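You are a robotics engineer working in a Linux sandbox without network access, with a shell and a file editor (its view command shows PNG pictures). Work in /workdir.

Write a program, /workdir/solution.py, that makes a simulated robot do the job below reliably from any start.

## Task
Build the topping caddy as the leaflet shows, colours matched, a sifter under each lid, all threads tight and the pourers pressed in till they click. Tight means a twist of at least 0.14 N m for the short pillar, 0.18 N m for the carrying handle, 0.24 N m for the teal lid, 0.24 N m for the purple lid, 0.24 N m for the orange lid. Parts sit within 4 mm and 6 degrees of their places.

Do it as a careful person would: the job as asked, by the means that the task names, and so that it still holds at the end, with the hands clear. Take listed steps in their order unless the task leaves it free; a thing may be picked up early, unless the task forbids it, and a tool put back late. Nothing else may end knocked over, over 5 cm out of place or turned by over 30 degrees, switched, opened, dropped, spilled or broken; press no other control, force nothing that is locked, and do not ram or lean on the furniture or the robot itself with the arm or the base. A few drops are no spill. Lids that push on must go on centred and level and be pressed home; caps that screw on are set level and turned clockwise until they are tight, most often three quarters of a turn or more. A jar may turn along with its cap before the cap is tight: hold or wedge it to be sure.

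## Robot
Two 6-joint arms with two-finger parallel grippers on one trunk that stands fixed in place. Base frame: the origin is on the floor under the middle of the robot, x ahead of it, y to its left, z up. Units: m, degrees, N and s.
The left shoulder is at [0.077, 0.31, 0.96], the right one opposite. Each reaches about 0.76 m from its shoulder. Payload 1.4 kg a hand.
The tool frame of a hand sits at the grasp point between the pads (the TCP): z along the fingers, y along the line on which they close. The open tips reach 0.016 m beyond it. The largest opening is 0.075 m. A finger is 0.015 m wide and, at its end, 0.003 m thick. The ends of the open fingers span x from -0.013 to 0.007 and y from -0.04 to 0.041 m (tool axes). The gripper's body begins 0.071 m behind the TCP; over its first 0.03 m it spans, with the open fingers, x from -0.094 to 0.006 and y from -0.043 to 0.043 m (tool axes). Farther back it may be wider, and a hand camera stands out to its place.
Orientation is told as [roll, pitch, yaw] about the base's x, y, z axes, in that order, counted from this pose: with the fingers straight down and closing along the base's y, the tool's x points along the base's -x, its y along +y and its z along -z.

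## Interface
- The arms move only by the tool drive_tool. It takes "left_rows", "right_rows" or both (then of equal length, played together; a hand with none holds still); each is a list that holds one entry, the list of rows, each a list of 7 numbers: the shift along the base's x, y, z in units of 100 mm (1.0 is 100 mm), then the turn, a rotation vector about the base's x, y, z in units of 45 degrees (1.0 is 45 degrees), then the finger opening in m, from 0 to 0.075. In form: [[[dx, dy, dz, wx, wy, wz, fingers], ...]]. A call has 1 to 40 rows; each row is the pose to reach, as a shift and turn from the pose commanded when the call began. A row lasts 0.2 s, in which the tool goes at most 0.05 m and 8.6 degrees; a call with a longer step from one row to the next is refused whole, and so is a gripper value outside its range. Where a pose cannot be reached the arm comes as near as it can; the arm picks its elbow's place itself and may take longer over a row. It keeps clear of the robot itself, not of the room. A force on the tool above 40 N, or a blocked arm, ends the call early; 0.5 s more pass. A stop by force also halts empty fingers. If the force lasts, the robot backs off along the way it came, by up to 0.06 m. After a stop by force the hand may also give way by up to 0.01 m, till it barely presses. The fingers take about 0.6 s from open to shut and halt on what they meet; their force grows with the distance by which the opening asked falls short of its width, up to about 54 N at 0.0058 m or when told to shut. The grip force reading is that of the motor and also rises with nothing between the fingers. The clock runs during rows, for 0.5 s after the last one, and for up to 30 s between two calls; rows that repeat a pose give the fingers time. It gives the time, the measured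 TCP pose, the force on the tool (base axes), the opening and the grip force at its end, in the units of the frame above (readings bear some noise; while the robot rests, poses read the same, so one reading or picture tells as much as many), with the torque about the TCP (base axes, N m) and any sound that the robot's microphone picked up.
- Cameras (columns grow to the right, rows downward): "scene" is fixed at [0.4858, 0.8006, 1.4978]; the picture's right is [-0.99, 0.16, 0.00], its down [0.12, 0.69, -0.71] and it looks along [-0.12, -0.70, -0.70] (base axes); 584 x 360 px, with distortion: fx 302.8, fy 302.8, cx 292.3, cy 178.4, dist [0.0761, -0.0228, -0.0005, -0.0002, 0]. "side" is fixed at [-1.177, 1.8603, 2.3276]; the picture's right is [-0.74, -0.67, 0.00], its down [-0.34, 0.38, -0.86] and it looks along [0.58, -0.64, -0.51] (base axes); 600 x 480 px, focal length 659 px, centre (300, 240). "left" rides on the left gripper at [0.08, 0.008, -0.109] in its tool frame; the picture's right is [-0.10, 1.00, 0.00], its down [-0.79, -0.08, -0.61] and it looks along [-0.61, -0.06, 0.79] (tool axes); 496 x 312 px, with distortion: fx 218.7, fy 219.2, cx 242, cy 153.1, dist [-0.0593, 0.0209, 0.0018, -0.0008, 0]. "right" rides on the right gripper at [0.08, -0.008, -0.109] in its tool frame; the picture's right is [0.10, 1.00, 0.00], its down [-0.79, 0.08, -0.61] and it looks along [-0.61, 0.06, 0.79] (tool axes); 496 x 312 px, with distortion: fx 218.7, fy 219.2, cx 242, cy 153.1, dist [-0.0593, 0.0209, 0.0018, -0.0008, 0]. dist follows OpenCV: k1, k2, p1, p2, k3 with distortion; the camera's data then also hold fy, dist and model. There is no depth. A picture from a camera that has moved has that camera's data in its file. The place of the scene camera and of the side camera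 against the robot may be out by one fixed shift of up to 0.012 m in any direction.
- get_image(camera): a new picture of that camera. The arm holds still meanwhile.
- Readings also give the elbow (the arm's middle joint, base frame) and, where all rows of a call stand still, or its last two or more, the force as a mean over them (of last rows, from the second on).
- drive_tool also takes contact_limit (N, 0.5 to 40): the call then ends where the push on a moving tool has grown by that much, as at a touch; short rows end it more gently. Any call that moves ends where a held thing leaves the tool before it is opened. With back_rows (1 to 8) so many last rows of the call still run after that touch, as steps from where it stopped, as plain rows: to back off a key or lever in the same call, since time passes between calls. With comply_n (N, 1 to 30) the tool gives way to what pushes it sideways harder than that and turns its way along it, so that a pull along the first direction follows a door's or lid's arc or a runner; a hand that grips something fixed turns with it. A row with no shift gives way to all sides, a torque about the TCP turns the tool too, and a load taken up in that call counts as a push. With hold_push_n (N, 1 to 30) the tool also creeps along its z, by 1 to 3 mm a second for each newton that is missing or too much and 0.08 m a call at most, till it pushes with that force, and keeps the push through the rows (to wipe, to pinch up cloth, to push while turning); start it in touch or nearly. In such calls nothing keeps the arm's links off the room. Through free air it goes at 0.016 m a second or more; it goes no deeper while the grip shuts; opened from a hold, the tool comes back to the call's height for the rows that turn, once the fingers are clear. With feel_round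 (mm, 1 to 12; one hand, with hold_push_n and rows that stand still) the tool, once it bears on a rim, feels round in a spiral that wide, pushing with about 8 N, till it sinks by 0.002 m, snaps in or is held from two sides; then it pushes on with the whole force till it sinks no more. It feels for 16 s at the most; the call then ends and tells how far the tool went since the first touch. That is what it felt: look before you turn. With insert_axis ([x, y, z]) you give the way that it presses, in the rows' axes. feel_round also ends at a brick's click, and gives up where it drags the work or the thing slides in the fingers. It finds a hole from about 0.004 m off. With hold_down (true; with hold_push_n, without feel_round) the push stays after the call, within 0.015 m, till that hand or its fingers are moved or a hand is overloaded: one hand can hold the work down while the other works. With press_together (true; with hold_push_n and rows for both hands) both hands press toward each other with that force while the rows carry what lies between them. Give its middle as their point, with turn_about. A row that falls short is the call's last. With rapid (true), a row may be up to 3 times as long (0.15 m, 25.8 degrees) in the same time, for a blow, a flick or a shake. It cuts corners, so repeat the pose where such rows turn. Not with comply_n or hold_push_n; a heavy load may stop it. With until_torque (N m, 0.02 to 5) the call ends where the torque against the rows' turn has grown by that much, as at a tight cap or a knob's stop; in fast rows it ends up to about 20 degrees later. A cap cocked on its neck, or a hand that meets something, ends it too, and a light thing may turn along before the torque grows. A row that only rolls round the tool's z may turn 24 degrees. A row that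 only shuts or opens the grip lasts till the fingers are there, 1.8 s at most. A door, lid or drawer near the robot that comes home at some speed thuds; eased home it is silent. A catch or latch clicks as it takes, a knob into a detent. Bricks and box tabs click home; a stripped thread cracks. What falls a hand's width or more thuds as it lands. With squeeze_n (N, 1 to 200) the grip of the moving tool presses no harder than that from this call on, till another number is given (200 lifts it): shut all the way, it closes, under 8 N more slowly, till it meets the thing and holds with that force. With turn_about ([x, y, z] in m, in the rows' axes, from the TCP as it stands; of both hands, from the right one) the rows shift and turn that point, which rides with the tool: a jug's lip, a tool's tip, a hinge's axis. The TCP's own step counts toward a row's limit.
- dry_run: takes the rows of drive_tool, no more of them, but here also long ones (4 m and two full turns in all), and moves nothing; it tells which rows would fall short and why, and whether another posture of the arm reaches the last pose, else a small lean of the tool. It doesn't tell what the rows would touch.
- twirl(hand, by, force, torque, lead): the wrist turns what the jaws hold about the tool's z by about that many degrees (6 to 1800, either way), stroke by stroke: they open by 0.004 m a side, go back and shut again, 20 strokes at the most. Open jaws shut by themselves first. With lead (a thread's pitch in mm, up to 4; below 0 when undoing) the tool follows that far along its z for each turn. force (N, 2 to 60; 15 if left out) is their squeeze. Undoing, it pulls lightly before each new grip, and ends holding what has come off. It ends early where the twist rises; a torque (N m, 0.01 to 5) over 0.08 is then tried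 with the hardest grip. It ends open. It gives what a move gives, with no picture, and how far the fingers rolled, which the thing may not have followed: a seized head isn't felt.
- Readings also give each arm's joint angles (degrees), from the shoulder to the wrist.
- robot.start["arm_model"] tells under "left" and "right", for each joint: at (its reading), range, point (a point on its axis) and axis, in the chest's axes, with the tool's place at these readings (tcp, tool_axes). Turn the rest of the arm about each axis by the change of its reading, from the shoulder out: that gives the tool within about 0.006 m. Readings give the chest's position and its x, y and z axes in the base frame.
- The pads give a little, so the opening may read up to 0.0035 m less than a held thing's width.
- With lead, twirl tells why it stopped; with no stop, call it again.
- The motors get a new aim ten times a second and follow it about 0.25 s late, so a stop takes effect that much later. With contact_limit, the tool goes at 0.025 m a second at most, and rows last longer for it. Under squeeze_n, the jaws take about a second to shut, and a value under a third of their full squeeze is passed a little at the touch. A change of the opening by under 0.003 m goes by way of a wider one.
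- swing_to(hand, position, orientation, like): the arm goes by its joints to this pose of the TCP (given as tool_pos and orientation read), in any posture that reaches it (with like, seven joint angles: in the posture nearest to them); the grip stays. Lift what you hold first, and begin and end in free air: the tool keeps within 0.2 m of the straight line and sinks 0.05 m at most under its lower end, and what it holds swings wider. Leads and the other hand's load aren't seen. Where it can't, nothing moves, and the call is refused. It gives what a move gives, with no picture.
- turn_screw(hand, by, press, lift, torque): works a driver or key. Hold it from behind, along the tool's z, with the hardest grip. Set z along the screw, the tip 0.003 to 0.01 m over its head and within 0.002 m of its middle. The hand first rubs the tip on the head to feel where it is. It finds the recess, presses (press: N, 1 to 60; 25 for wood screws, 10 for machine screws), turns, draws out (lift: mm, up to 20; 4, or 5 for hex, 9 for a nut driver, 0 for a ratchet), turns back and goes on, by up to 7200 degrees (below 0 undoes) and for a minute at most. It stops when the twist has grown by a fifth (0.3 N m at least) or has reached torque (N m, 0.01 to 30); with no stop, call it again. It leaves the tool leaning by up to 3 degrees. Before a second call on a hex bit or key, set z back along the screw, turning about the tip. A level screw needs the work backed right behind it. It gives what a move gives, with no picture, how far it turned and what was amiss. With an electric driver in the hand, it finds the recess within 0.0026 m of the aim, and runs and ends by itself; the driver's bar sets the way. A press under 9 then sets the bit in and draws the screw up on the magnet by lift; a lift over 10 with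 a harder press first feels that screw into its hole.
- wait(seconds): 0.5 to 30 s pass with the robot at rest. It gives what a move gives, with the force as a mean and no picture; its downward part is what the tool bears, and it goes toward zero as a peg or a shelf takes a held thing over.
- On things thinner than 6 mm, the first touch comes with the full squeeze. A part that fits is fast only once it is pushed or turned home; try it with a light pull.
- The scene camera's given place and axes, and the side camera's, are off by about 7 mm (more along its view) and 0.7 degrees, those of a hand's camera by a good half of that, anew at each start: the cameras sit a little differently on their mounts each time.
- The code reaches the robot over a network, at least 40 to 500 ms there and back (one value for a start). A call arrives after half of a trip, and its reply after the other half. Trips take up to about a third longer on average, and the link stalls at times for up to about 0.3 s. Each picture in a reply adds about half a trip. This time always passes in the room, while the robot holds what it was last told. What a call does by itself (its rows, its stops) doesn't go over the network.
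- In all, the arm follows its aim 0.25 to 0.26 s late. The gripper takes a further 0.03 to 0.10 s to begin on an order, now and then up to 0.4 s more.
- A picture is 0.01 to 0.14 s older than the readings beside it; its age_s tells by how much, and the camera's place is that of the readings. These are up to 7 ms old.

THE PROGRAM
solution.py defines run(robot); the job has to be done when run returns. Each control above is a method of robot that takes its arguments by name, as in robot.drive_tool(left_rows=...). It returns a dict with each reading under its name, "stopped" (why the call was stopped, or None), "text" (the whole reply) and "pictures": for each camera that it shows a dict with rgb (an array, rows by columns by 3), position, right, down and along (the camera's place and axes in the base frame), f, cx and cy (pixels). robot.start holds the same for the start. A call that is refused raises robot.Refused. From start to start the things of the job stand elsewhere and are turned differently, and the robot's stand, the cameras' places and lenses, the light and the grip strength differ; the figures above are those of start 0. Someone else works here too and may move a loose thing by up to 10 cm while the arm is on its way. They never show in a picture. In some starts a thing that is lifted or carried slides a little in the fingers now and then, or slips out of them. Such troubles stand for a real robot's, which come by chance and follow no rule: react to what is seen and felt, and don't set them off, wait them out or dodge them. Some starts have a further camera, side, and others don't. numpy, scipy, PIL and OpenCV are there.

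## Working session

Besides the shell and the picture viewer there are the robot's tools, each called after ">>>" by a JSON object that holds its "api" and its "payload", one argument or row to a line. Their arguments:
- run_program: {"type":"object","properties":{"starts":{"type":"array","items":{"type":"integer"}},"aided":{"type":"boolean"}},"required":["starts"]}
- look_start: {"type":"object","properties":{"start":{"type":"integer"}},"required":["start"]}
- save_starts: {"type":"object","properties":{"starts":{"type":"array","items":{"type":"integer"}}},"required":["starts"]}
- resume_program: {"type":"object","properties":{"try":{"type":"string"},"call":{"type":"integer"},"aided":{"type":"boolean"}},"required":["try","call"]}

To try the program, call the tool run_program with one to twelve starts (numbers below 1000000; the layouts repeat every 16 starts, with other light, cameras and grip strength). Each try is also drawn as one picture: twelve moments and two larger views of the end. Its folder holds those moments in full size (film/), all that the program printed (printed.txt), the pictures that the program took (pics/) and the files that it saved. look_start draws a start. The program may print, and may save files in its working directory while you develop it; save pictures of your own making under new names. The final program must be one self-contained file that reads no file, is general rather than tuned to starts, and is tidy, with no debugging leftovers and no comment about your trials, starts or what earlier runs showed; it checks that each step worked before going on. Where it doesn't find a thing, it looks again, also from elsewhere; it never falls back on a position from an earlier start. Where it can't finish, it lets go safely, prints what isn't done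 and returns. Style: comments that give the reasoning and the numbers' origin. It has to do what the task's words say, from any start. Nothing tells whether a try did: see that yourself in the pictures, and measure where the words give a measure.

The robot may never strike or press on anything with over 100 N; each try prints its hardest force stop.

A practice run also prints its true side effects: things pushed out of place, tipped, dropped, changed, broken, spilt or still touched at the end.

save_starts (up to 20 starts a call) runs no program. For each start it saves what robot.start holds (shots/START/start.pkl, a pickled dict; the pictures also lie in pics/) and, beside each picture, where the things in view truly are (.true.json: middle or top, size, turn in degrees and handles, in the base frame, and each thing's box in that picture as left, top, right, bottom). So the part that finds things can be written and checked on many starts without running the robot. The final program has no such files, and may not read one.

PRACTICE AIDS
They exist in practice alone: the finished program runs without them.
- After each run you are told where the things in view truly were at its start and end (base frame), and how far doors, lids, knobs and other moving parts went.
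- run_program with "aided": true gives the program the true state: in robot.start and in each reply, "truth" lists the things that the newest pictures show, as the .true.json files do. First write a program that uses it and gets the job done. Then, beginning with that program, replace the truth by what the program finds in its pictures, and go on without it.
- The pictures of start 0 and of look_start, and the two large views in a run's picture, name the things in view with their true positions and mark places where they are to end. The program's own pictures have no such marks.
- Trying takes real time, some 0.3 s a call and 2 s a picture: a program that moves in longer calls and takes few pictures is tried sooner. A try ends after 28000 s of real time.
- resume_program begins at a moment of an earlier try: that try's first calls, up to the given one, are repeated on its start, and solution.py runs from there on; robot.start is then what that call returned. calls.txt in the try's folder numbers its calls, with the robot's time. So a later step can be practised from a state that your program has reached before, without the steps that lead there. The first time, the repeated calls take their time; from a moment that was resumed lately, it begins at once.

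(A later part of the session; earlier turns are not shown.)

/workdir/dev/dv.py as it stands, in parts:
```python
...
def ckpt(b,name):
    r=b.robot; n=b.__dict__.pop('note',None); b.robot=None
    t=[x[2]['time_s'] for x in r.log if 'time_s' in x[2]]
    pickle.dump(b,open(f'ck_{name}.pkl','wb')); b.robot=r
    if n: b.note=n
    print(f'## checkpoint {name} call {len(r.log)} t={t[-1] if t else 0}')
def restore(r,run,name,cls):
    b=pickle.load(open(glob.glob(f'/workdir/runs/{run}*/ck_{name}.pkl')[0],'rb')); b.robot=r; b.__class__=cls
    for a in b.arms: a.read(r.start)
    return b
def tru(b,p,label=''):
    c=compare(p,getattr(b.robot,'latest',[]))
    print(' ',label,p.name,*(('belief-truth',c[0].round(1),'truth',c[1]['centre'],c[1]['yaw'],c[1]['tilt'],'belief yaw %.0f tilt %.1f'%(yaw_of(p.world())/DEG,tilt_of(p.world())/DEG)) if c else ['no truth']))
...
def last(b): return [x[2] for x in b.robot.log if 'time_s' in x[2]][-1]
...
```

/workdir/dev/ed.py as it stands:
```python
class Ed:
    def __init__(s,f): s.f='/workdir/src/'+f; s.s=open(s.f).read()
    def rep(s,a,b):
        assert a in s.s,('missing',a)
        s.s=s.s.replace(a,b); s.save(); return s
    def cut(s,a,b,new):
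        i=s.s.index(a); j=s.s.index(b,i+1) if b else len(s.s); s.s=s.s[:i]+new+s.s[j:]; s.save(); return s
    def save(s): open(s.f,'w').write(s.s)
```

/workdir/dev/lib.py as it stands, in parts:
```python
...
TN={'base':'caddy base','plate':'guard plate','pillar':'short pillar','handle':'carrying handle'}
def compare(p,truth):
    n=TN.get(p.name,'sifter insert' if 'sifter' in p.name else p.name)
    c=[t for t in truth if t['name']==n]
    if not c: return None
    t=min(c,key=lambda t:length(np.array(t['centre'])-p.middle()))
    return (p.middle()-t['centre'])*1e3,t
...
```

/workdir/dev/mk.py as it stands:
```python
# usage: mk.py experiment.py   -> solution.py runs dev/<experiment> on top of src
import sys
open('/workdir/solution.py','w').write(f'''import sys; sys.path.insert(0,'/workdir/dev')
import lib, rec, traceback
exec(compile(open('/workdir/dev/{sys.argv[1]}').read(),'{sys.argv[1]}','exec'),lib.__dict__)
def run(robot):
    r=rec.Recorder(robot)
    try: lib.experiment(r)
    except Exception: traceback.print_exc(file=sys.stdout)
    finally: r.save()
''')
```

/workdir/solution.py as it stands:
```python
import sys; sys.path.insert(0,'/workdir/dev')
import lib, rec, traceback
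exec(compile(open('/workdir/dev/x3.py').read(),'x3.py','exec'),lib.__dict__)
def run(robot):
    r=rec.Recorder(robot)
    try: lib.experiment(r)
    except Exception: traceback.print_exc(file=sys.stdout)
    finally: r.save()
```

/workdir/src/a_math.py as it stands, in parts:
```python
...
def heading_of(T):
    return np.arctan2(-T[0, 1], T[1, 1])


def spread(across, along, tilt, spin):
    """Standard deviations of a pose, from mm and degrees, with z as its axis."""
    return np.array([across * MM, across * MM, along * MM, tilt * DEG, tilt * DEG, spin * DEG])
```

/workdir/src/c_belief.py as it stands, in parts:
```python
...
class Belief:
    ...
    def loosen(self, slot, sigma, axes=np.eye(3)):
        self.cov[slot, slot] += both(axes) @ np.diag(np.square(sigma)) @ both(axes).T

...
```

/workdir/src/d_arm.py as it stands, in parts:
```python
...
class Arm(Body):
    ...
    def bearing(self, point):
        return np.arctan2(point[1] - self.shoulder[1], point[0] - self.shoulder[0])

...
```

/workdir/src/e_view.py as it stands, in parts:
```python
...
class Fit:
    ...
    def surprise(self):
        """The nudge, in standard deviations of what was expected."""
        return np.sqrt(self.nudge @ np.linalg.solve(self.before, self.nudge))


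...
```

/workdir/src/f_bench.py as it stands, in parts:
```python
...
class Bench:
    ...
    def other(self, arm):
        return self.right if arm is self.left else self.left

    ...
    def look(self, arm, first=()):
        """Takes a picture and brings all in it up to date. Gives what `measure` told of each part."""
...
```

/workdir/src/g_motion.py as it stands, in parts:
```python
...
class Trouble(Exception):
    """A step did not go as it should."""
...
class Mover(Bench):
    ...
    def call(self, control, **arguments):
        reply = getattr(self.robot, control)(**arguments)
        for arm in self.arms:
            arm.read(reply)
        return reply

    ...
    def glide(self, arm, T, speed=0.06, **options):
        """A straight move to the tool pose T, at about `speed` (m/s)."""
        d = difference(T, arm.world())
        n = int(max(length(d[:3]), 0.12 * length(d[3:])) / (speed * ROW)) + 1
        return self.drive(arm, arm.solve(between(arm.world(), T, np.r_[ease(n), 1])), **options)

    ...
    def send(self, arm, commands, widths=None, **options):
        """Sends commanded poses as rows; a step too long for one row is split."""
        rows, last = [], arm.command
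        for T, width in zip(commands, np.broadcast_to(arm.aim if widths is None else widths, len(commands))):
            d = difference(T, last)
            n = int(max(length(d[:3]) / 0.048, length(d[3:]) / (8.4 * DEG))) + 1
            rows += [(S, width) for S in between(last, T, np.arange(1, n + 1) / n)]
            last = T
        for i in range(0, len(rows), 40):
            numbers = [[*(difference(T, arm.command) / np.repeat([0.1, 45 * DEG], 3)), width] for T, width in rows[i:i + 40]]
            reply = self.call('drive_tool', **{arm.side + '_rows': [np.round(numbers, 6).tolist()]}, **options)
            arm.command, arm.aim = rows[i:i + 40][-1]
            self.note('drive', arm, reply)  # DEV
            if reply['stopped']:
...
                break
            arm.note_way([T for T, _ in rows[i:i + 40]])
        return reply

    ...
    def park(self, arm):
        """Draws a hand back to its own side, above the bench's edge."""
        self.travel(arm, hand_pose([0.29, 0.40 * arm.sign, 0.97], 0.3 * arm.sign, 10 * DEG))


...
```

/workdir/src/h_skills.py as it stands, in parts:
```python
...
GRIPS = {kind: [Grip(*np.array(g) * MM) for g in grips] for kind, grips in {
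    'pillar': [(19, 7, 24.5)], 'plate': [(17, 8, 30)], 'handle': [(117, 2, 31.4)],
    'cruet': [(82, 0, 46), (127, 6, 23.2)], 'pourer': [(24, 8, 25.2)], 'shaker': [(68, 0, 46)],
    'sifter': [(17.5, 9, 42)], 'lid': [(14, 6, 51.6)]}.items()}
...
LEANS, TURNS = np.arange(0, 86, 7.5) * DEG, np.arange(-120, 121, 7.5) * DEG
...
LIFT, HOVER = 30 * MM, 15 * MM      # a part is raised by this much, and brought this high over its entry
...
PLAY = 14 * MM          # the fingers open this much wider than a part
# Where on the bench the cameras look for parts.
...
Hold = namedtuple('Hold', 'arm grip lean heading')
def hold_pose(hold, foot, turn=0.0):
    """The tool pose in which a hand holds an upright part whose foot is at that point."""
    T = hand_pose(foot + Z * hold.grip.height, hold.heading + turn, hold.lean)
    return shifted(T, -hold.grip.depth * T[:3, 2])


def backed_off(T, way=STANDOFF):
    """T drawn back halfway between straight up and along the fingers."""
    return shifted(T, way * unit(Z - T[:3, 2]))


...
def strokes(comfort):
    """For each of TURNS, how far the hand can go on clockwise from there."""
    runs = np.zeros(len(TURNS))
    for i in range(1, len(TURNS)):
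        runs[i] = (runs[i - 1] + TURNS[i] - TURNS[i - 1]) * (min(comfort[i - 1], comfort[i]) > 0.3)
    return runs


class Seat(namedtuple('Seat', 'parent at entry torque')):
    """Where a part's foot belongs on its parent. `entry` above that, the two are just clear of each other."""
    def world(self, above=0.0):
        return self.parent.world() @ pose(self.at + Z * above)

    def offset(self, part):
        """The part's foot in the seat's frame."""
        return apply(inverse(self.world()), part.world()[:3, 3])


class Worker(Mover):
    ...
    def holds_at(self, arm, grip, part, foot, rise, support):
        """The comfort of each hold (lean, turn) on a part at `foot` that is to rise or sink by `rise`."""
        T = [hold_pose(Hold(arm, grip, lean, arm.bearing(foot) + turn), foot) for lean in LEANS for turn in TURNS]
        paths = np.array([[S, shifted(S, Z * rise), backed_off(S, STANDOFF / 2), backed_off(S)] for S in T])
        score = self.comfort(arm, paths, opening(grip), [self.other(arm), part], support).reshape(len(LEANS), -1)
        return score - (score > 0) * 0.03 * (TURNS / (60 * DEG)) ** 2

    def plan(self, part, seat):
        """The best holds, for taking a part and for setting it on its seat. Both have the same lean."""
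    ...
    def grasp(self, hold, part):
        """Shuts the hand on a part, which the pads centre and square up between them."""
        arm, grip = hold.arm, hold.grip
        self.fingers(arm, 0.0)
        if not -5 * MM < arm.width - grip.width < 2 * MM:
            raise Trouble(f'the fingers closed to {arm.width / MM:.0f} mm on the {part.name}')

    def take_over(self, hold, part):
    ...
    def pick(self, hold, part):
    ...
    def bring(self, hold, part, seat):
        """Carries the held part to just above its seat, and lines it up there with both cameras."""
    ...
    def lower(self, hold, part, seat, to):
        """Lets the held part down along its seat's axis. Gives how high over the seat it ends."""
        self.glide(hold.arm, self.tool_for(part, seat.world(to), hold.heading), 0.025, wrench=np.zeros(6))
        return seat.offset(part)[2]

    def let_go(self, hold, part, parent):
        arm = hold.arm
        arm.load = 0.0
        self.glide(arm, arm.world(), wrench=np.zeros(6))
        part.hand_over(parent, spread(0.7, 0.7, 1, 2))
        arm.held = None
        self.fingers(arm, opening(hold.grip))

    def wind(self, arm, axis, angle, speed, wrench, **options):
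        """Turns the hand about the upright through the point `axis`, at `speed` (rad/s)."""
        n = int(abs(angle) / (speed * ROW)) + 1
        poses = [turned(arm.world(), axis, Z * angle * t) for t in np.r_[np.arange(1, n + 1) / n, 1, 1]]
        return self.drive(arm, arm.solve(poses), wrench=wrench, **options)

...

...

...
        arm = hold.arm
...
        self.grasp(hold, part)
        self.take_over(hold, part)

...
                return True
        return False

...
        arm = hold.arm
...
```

```bash
cd /workdir; cat runs/016_start0/printed.txt | cut -c1-250 | head -12
```

```text
  1360 z 47.8 h -85.5 F [-1.8, 0.5, 0.9] [-0.1, -0.25, 0.03] w 0.0223 53.9 [477  62 793] -24.0 0 [477  62 757] -90.0 0  
  1407 z 48.0 h -31.4 F [-0.2, 0.0, 1.1] [0.01, -0.1, 0.02] w 0.0244 54.2 [477  62 793] -75.0 0 [477  62 757] -90.0 0 stopped in row 25 (left hand): the torque grew by the amount asked; the commanded pose is now the measured one ['stopped in row 25 (
## checkpoint tight call 11 t=451.7
  +0 z 48.0 h -31.4 F [-0.8, 0.8, 1.0] [0.07, -0.01, 0.04] w 0.0244 54.2 [477  62 793] -75.0 0 [477  62 757] -90.0 0  
  +1 z 48.0 h -31.7 F [-2.3, 1.0, 0.6] [0.03, -0.13, 0.2] w 0.0244 54.0 [477  62 793] -75.0 0 [477  62 757] -90.0 0  
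  +2 z 47.8 h -32.7 F [-2.2, 0.1, 0.0] [0.07, -0.07, 0.17] w 0.0244 54.4 [477  62 793] -76.0 0 [477  62 757] -90.0 0  
  +3 z 47.7 h -33.5 F [-1.1, -0.1, 0.3] [0.06, -0.02, 0.19] w 0.0244 54.0 [477  62 793] -77.0 0 [477  62 757] -90.0 0  
  +4 z 47.6 h -34.6 F [-0.5, -0.6, 0.6] [0.12, -0.1, 0.18] w 0.0244 53.9 [477  62 793] -78.0 0 [477  62 757] -90.0 0  
  +6 z 47.7 h -36.6 F [-0.2, 0.3, 0.1] [0.05, -0.04, 0.19] w 0.0244 54.3 [477  62 793] -80.0 0 [477  62 757] -90.0 0  
  +8 z 47.8 h -38.2 F [-1.7, 0.0, 0.0] [-0.02, 0.02, 0.27] w 0.0244 53.9 [477  62 793] -82.0 0 [477  62 757] -90.0 0  
  +10 z 47.9 h -40.4 F [-1.1, -0.6, 1.4] [0.1, -0.09, 0.27] w 0.0243 54.0 [477  62 793] -84.0 0 [477  62 757] -90.0 0  
  +14 z 47.9 h -44.2 F [0.3, -1.2, 1.3] [0.12, 0.04, 0.28] w 0.0243 54.1 [477  62 793] -88.0 0 [477  62 757] -90.0 0  
```

```bash
cd /workdir/dev; cat > e1.py <<'E'
from ed import Ed
f=Ed('g_motion.py')
f.rep('''            if reply['stopped']:
                arm.command = arm.reading
''','''            if reply['stopped']:
                arm.command, arm.sense = arm.reading, np.zeros(6)
''')
f=Ed('h_skills.py')
f.s+='''
    def twist(self, arm, reply):
        """The torque with which the hand turns its part clockwise."""
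        return reply[arm.side + '_ft_torque'][2]

    def stroke(self, hold, part, seat):
        """The hold from which the hand can turn the seated part farthest, and the heading at which it ends."""
        arm, foot = hold.arm, part.world()[:3, 3]
        comfort = self.holds_at(arm, hold.grip, part, foot, 0, seat.parent)
        runs = np.minimum([strokes(row) for row in comfort], 135 * DEG)
        i, k = np.unravel_index(np.argmax(runs - 0.5 * np.abs(LEANS - hold.lean)[:, None] - 0.05 * np.abs(TURNS - runs / 2)), runs.shape)
        start = arm.bearing(foot) + TURNS[k]
        return hold._replace(lean=LEANS[i], heading=start), start - runs[i, k]

    def regrip(self, hold, part, seat):
        arm = hold.arm
        self.let_go(hold, part, seat.parent)
        self.glide(arm, hold_pose(hold, part.world()[:3, 3]), 0.09)
        self.grasp(hold, part)
        self.take_over(hold, part)

    def tighten(self, arm, part, seat, end):
        """Turns on in short steps till the twist is reached. False if the thread still runs or the stroke ends."""
        twist, begun = 0.0, heading_of(arm.world())
        while heading_of(arm.world()) > max(end, begun - 45 * DEG):
            step = np.clip((seat.torque + SPARE_TWIST - twist) / THREAD_STIFFNESS, 2.5 * DEG, 7 * DEG)
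            twist = self.twist(arm, self.wind(arm, part.world()[:3, 3], -step, 20 * DEG, np.r_[0, 0, -4, 0, 0, -max(twist, 0)]))
            self.note('twist', arm, part, twist)  # DEV
            if twist > seat.torque + SPARE_TWIST:
                return True
        return False

    def screw(self, hold, part, seat):
        """Turns the held part clockwise, stroke by stroke, until it is tight."""
        arm = hold.arm
        comfort = self.holds_at(arm, hold.grip, part, part.world()[:3, 3], 0, seat.parent)[np.argmin(np.abs(LEANS - hold.lean))]
        end = hold.heading - strokes(comfort)[np.argmin(np.abs(TURNS + arm.bearing(part.world()[:3, 3]) - hold.heading))]
        next_stroke = self.stroke(hold, part, seat)
        for _ in range(60):
            while heading_of(arm.world()) > end + 8 * DEG:
                reply = self.wind(arm, part.world()[:3, 3], end - heading_of(arm.world()), 30 * DEG,
                                  np.r_[0, 0, -1.5, 0, 0, 0], until_torque=0.2)
                self.note('stroke', arm, part)  # DEV
                if not reply['stopped']:
                    break
                if self.tighten(arm, part, seat, end):
                    return hold
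            hold, end = next_stroke
            self.regrip(hold, part, seat)
        raise Trouble(f'the {part.name} does not get tight')

    def leave(self, hold, part, seat):
        """Lets go of a seated part, draws back and looks at it."""
        arm = hold.arm
        self.let_go(hold, part, seat.parent)
        self.belief.loosen(self.base.slot, spread(1.5, 0, 0, 1))
        self.glide(arm, backed_off(arm.world()))
        return self.look(arm, [part]).get(part)
'''
f.rep("PLAY = 14 * MM ","THREAD_STIFFNESS = 0.012 / DEG      # N m per turn beyond the seat, as measured on the pillar\nSPARE_TWIST = 0.13      # over the asked twist: the reading holds 0.04 N m of friction and 0.03 of noise\nPLAY = 14 * MM ")
E
python3 e1.py
cat >> dv.py <<'E'
def tname(p): return TN.get(p.name,'sifter insert' if 'sifter' in p.name else p.name)
def tr(b,p):
    if isinstance(p,str): t=[t for t in b.robot.latest if t['name']==p]; t=t[0] if t else None
    else: c=compare(p,getattr(b.robot,'latest',[])); t=c and c[1]
    return '%s %s %s'%((np.array(t['centre'])*1e3).round().astype(int),t['yaw'],t['tilt']) if t else '?'
def st(b,arm,label='',*names):
    r=last(b)
    extra=[l[:90] for l in r['text'].split('\n') if l.split(':')[0].split('_')[0] not in('left','right','time','chest position','chest axes') and 'joints allow' not in l]
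    print(' ',label,'z %.1f h %.1f'%((arm.world()[2,3]-TABLE)/MM,heading_of(arm.world())/DEG),'F',r[arm.side+'_wrist_force'],r[arm.side+'_ft_torque'],'w',r[arm.side+'_grip_width'],r[arm.side+'_gripper_force'],*[tr(b,n) for n in names],extra or '')
def verbose(b,parts,more=()):
    def note(what,*a):
        if what=='measure' and a[1] in parts and a[2].shown: f=a[2]; print('    see',a[0].camera.parent.side[0],a[1].name,'%d/%d'%(f.matched,f.shown),'s %.1f'%f.surprise(),(f.nudge/U).round(1))
        if what=='plan': print('plan',a[0].name,'%.2f'%a[1],a[2].arm.side,'h %.0f lean %.0f head %.0f -> %.0f'%(a[2].grip.height/MM,a[2].lean/DEG,a[2].heading/DEG,a[3].heading/DEG))
        if what=='twist': print('    twist',a[2],'%.1f'%(heading_of(a[0].world())/DEG),tr(b,a[1]),*[tr(b,m) for m in more])
        if what=='stroke': print('    stroke %.0f'%(heading_of(a[0].world())/DEG),last(b)[a[0].side+'_ft_torque'][2],'STOP' if last(b)['stopped'] else '',tr(b,a[1]),*[tr(b,m) for m in more])
    b.note=note
def weigh(b,arm):
    f=np.mean([b.call('wait',seconds=.5)[arm.side+'_wrist_force'] for _ in range(1)],0); print('  force',f,'sag',(arm.sag/DEG).round(2))
E
cat > x3.py <<'E'
def experiment(r):
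    b=restore(r,'016_start0','tight',Worker)
    part=b.pillar; seat=Seat(b.base,Z*24.3*MM,10*MM,.14); arm=b.left; verbose(b,[part])
    give=Hold(arm,GRIPS['pillar'][0],30*DEG,15*DEG)
    print(b.tighten(arm,part,seat,-90*DEG)); print(b.leave(give,part,seat),seat.offset(part)/MM); ckpt(b,'pillar')
    part=b.plate; seat=Seat(b.pillar,Z*26*MM,31*MM,0); seat=Seat(b.base,Z*50.3*MM,31*MM,0); verbose(b,[part])
    take,give=b.plan(part,seat); arm=take.arm; print('sag',(arm.sag/DEG).round(2))
    b.pick(take,part); weigh(b,arm); tru(b,part); b.bring(give,part,seat); print('offset',seat.offset(part)/MM,tr(b,part),tr(b,b.base)); ckpt(b,'hover')
    for to in (22,10,0,-4):
        print(b.lower(give,part,seat,to*MM)/MM); st(b,arm,'down',part)
    print(b.leave(give,part,seat),seat.offset(part)/MM,tr(b,part),tr(b,b.base))
    for a in b.arms: b.park(a)
    ckpt(b,'plate')
    part=b.handle; seat=Seat(b.base,Z*72.3*MM,9*MM,.18); verbose(b,[part],[b.plate,b.base])
    take,give=b.plan(part,seat); arm=take.arm
    b.pick(take,part); weigh(b,arm); tru(b,part); b.bring(give,part,seat); print('offset',seat.offset(part)/MM,tr(b,part),tr(b,b.base))
    print(b.lower(give,part,seat,0)/MM); st(b,arm,'down',part); b.park(b.other(arm)); ckpt(b,'hdown')
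    hold=b.screw(give,part,seat); print(b.leave(hold,part,seat),seat.offset(part)/MM,tr(b,part),tr(b,b.plate),tr(b,b.base)); b.park(arm); ckpt(b,'handle')
E
python3 mk.py x3.py
```

```text
(no output)
```

>>> {"api": "resume_program", "payload": {
  "try": "016_start0",
  "call": 206,
  "aided": true
}}

```text
start 0: the program ran to its end; ended at 501 s after 30 calls; force stops 0; side effects: none; picture: runs/017_start0/film.png
truly, at the start (base frame, m): caddy base middle [0.478, 0.062, 0.757], turned -89.0 degrees; guard plate middle [0.588, 0.402, 0.751], turned -92.0 degrees; green cruet middle [0.737, -0.113, 0.807], turned -141.0 degrees; red cruet middle [0.732, -0.255, 0.807], turned -139.0 degrees; yellow cruet middle [0.621, -0.153, 0.807], turned -144.0 degrees; teal shaker middle [0.45, 0.37, 0.784], turned -65.0 degrees; sifter insert middle [0.342, 0.268, 0.749], turned -85.0 degrees; purple shaker middle [0.449, 0.497, 0.784], turned -83.0 degrees; sifter insert middle [0.349, 0.351, 0.749], turned -70.0 degrees; orange shaker middle [0.423, 0.251, 0.784], turned -62.0 degrees; sifter insert middle [0.371, 0.483, 0.749], turned -46.0 degrees; short pillar middle [0.449, -0.102, 0.768], turned -113.0 degrees; carrying handle middle [0.535, -0.32, 0.813], turned -90.0 degrees; green pourer middle [0.535, -0.26, 0.776], turned -90.0 degrees; red pourer middle [0.535, -0.14, 0.776], turned -90.0 degrees; yellow pourer middle [0.535, -0.2, 0.776], turned -90.0 degrees
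truly, at the end (base frame, m): caddy base middle [0.477, 0.062, 0.757], turned -90.0 degrees; guard plate middle [0.477, 0.062, 0.801], turned -90.0 degrees; green cruet middle [0.737, -0.113, 0.807], turned -141.0 degrees; red cruet middle [0.732, -0.255, 0.807], turned -139.0 degrees; yellow cruet middle [0.621, -0.153, 0.807], turned -144.0 degrees; teal shaker middle [0.45, 0.37, 0.784], turned -65.0 degrees; sifter insert middle [0.342, 0.268, 0.749], turned -85.0 degrees; purple shaker middle [0.449, 0.497, 0.784], turned -83.0 degrees; sifter insert middle [0.349, 0.351, 0.749], turned -70.0 degrees; orange shaker middle [0.423, 0.251, 0.784], turned -62.0 degrees; sifter insert middle [0.371, 0.483, 0.749], turned -46.0 degrees; short pillar middle [0.477, 0.062, 0.793], turned -87.0 degrees; carrying handle middle [0.535, -0.32, 0.813], turned -90.0 degrees; green pourer middle [0.535, -0.26, 0.776], turned -90.0 degrees; red pourer middle [0.535, -0.14, 0.776], turned -90.0 degrees; yellow pourer middle [0.535, -0.2, 0.776], turned -90.0 degrees
    twist 0.19 -37.4 [477  62 793] -81.0 0
    twist 0.29 -43.7 [477  62 793] -87.0 0
True
    see l pillar 57/78 s 2.1 [  0.6   1.3   1.1   1.   -0.9 -11. ]
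True [-1.187 -0.228 -0.59 ]
## checkpoint pillar call 6 t=459.6
plan plate 0.88 left h 17 lean 15 head -42 -> -38
sag [ 0.04 -0.12 -0.12 -0.1   0.04  0.15]
    see l plate 394/394 s 3.5 [ 1.2  0.3 -0.1  0.   0.  -0.2]
    see l plate 393/396 s 0.5 [ 0.1 -0.   0.2 -0.   0.2 -0.1]
  force [-1.2  0.2 -1.9] sag [ 0.04 -0.09  0.05  0.19 -0.08  0.04]
   plate belief-truth [ 1.6 -3.5  0.3] truth [0.589, 0.4, 0.781] -92.0 0 belief yaw 87 tilt 0.2
    see l plate 368/395 s 0.3 [-0.  0. -0.  0.  0. -0.]
    see r plate 318/329 s 2.6 [-0.2 -0.7 -0.9  0.1  0.1 -0. ]
    see l plate 360/394 s 0.7 [ 0.   0.   0.1 -0.  -0.  -0. ]
    see r plate 321/327 s 1.1 [-0.1 -0.3 -0.2  0.   0.  -0. ]
offset [-0.867  0.529 34.35 ] [478  63 836] -89.0 0 [477  62 757] -90.0 0
## checkpoint hover call 22 t=489.5
24.892070047165536
  down z 99.4 h -39.9 F [-3.3, 2.0, -1.3] [0.03, 0.0, 0.01] w 0.0273 54.1 [478  62 827] -90.0 0 
13.454054137354454
  down z 88.0 h -39.5 F [-0.5, 0.1, -1.4] [-0.03, -0.01, -0.03] w 0.0273 54.0 [478  62 815] -89.0 0 
2.8752320212582783
  down z 77.4 h -39.8 F [0.7, -0.9, -1.0] [0.04, 0.0, -0.02] w 0.0273 54.4 [478  62 804] -90.0 0 
-0.1262555435024293
  down z 74.4 h -39.9 F [0.3, 0.3, -1.5] [0.0, 0.01, 0.03] w 0.0273 54.3 [478  62 801] -90.0 0 
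    see l plate 387/395 s 1.0 [ 0.5 -0.7  0.3  0.  -0.1 -0. ]
True [ 0.563  0.443 -0.132] [477  62 801] -90.0 0 [477  62 757] -90.0 0
Traceback (most recent call last):
  File "solution.py", line 6, in run
    try: lib.experiment(r)
         ~~~~~~~~~~~~~~^^^
  File "x3.py", line 12, in experiment
    from mont import mont
    
  File "/workdir/src/g_motion.py", line 205, in park
    self.travel(arm, hand_pose([0.29, 0.40 * arm.sign, 0.97], 0.3 * arm.sign, 10 * DEG))
    ~~~~~~~~~~~^^^^^^^^^^^^^^^^^^^^^^^^^^^^^^^^^^^^^^^^^^^^^^^^^^^^^^^^^^^^^^^^^^^^^^^^^
  File "/workdir/src/g_motion.py", line 170, in travel
    way = self.route(arm, goal, ignore)
  File "/workdir/src/g_motion.py", line 118, in route
    raise Trouble(f'no safe way for the {arm.side} arm')
lib.Trouble: no safe way for the left arm
```

```bash
cd /workdir; cat runs/017_start0/printed.txt | cut -c1-220 | head -60
```

```text
    twist 0.19 -37.4 [477  62 793] -81.0 0
    twist 0.29 -43.7 [477  62 793] -87.0 0
True
    see l pillar 57/78 s 2.1 [  0.6   1.3   1.1   1.   -0.9 -11. ]
True [-1.187 -0.228 -0.59 ]
## checkpoint pillar call 6 t=459.6
plan plate 0.88 left h 17 lean 15 head -42 -> -38
sag [ 0.04 -0.12 -0.12 -0.1   0.04  0.15]
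    see l plate 394/394 s 3.5 [ 1.2  0.3 -0.1  0.   0.  -0.2]
    see l plate 393/396 s 0.5 [ 0.1 -0.   0.2 -0.   0.2 -0.1]
  force [-1.2  0.2 -1.9] sag [ 0.04 -0.09  0.05  0.19 -0.08  0.04]
   plate belief-truth [ 1.6 -3.5  0.3] truth [0.589, 0.4, 0.781] -92.0 0 belief yaw 87 tilt 0.2
    see l plate 368/395 s 0.3 [-0.  0. -0.  0.  0. -0.]
    see r plate 318/329 s 2.6 [-0.2 -0.7 -0.9  0.1  0.1 -0. ]
    see l plate 360/394 s 0.7 [ 0.   0.   0.1 -0.  -0.  -0. ]
    see r plate 321/327 s 1.1 [-0.1 -0.3 -0.2  0.   0.  -0. ]
offset [-0.867  0.529 34.35 ] [478  63 836] -89.0 0 [477  62 757] -90.0 0
## checkpoint hover call 22 t=489.5
24.892070047165536
  down z 99.4 h -39.9 F [-3.3, 2.0, -1.3] [0.03, 0.0, 0.01] w 0.0273 54.1 [478  62 827] -90.0 0 
13.454054137354454
  down z 88.0 h -39.5 F [-0.5, 0.1, -1.4] [-0.03, -0.01, -0.03] w 0.0273 54.0 [478  62 815] -89.0 0 
2.8752320212582783
  down z 77.4 h -39.8 F [0.7, -0.9, -1.0] [0.04, 0.0, -0.02] w 0.0273 54.4 [478  62 804] -90.0 0 
-0.1262555435024293
  down z 74.4 h -39.9 F [0.3, 0.3, -1.5] [0.0, 0.01, 0.03] w 0.0273 54.3 [478  62 801] -90.0 0 
    see l plate 387/395 s 1.0 [ 0.5 -0.7  0.3  0.  -0.1 -0. ]
True [ 0.563  0.443 -0.132] [477  62 801] -90.0 0 [477  62 757] -90.0 0
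Traceback (most recent call last):
  File "solution.py", line 6, in run
    try: lib.experiment(r)
         ~~~~~~~~~~~~~~^^^
  File "x3.py", line 12, in experiment
    from mont import mont
    
  File "/workdir/src/g_motion.py", line 205, in park
    self.travel(arm, hand_pose([0.29, 0.40 * arm.sign, 0.97], 0.3 * arm.sign, 10 * DEG))
    ~~~~~~~~~~~^^^^^^^^^^^^^^^^^^^^^^^^^^^^^^^^^^^^^^^^^^^^^^^^^^^^^^^^^^^^^^^^^^^^^^^^^
  File "/workdir/src/g_motion.py", line 170, in travel
    way = self.route(arm, goal, ignore)
  File "/workdir/src/g_motion.py", line 118, in route
    raise Trouble(f'no safe way for the {arm.side} arm')
lib.Trouble: no safe way for the left arm
```

```bash
cd /workdir; ls; wc -l src/*.py dev/*.py; ls runs
```

```text
__pycache__
dev
mont.py
pics
runs
shots
solution.py
src
start0
tr.py
v
   123 src/a_math.py
   299 src/b_shapes.py
    98 src/c_belief.py
   202 src/d_arm.py
   253 src/e_view.py
   173 src/f_bench.py
   212 src/g_motion.py
   250 src/h_skills.py
     9 dev/an1.py
     8 dev/an2.py
    13 dev/an3.py
    13 dev/an4.py
     9 dev/c0.py
    12 dev/c1.py
    21 dev/c2.py
    55 dev/cal.py
    13 dev/cal2.py
    47 dev/cal3.py
    37 dev/cal4.py
    16 dev/cal5.py
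    61 dev/dv.py
    68 dev/e1.py
     8 dev/ed.py
    35 dev/ex1.py
    22 dev/f1.py
    60 dev/f2.py
    27 dev/feas.py
     2 dev/feas2.py
    19 dev/g1.py
    51 dev/g2.py
    18 dev/g3.py
     6 dev/g4.py
    20 dev/g5.py
    28 dev/g6.py
    20 dev/k1.py
    43 dev/kin.py
    18 dev/lay.py
    53 dev/lib.py
    40 dev/lib0.py
    11 dev/mk.py
     8 dev/p1.py
    16 dev/q0.py
    14 dev/rec.py
    21 dev/t1.py
    16 dev/t2.py
    55 dev/v0.py
    23 dev/x1.py
    20 dev/x2.py
    18 dev/x3.py
    11 dev/x4.py
  2675 total
002_start0
003_start0
004_start0
005_start0
006_start0
006_start3
006_start7
007_start0
007_start3
008_start0
009_start0
010_start0
011_start0
012_start0
013_start0
014_start0
015_start0
016_start0
017_start0
```

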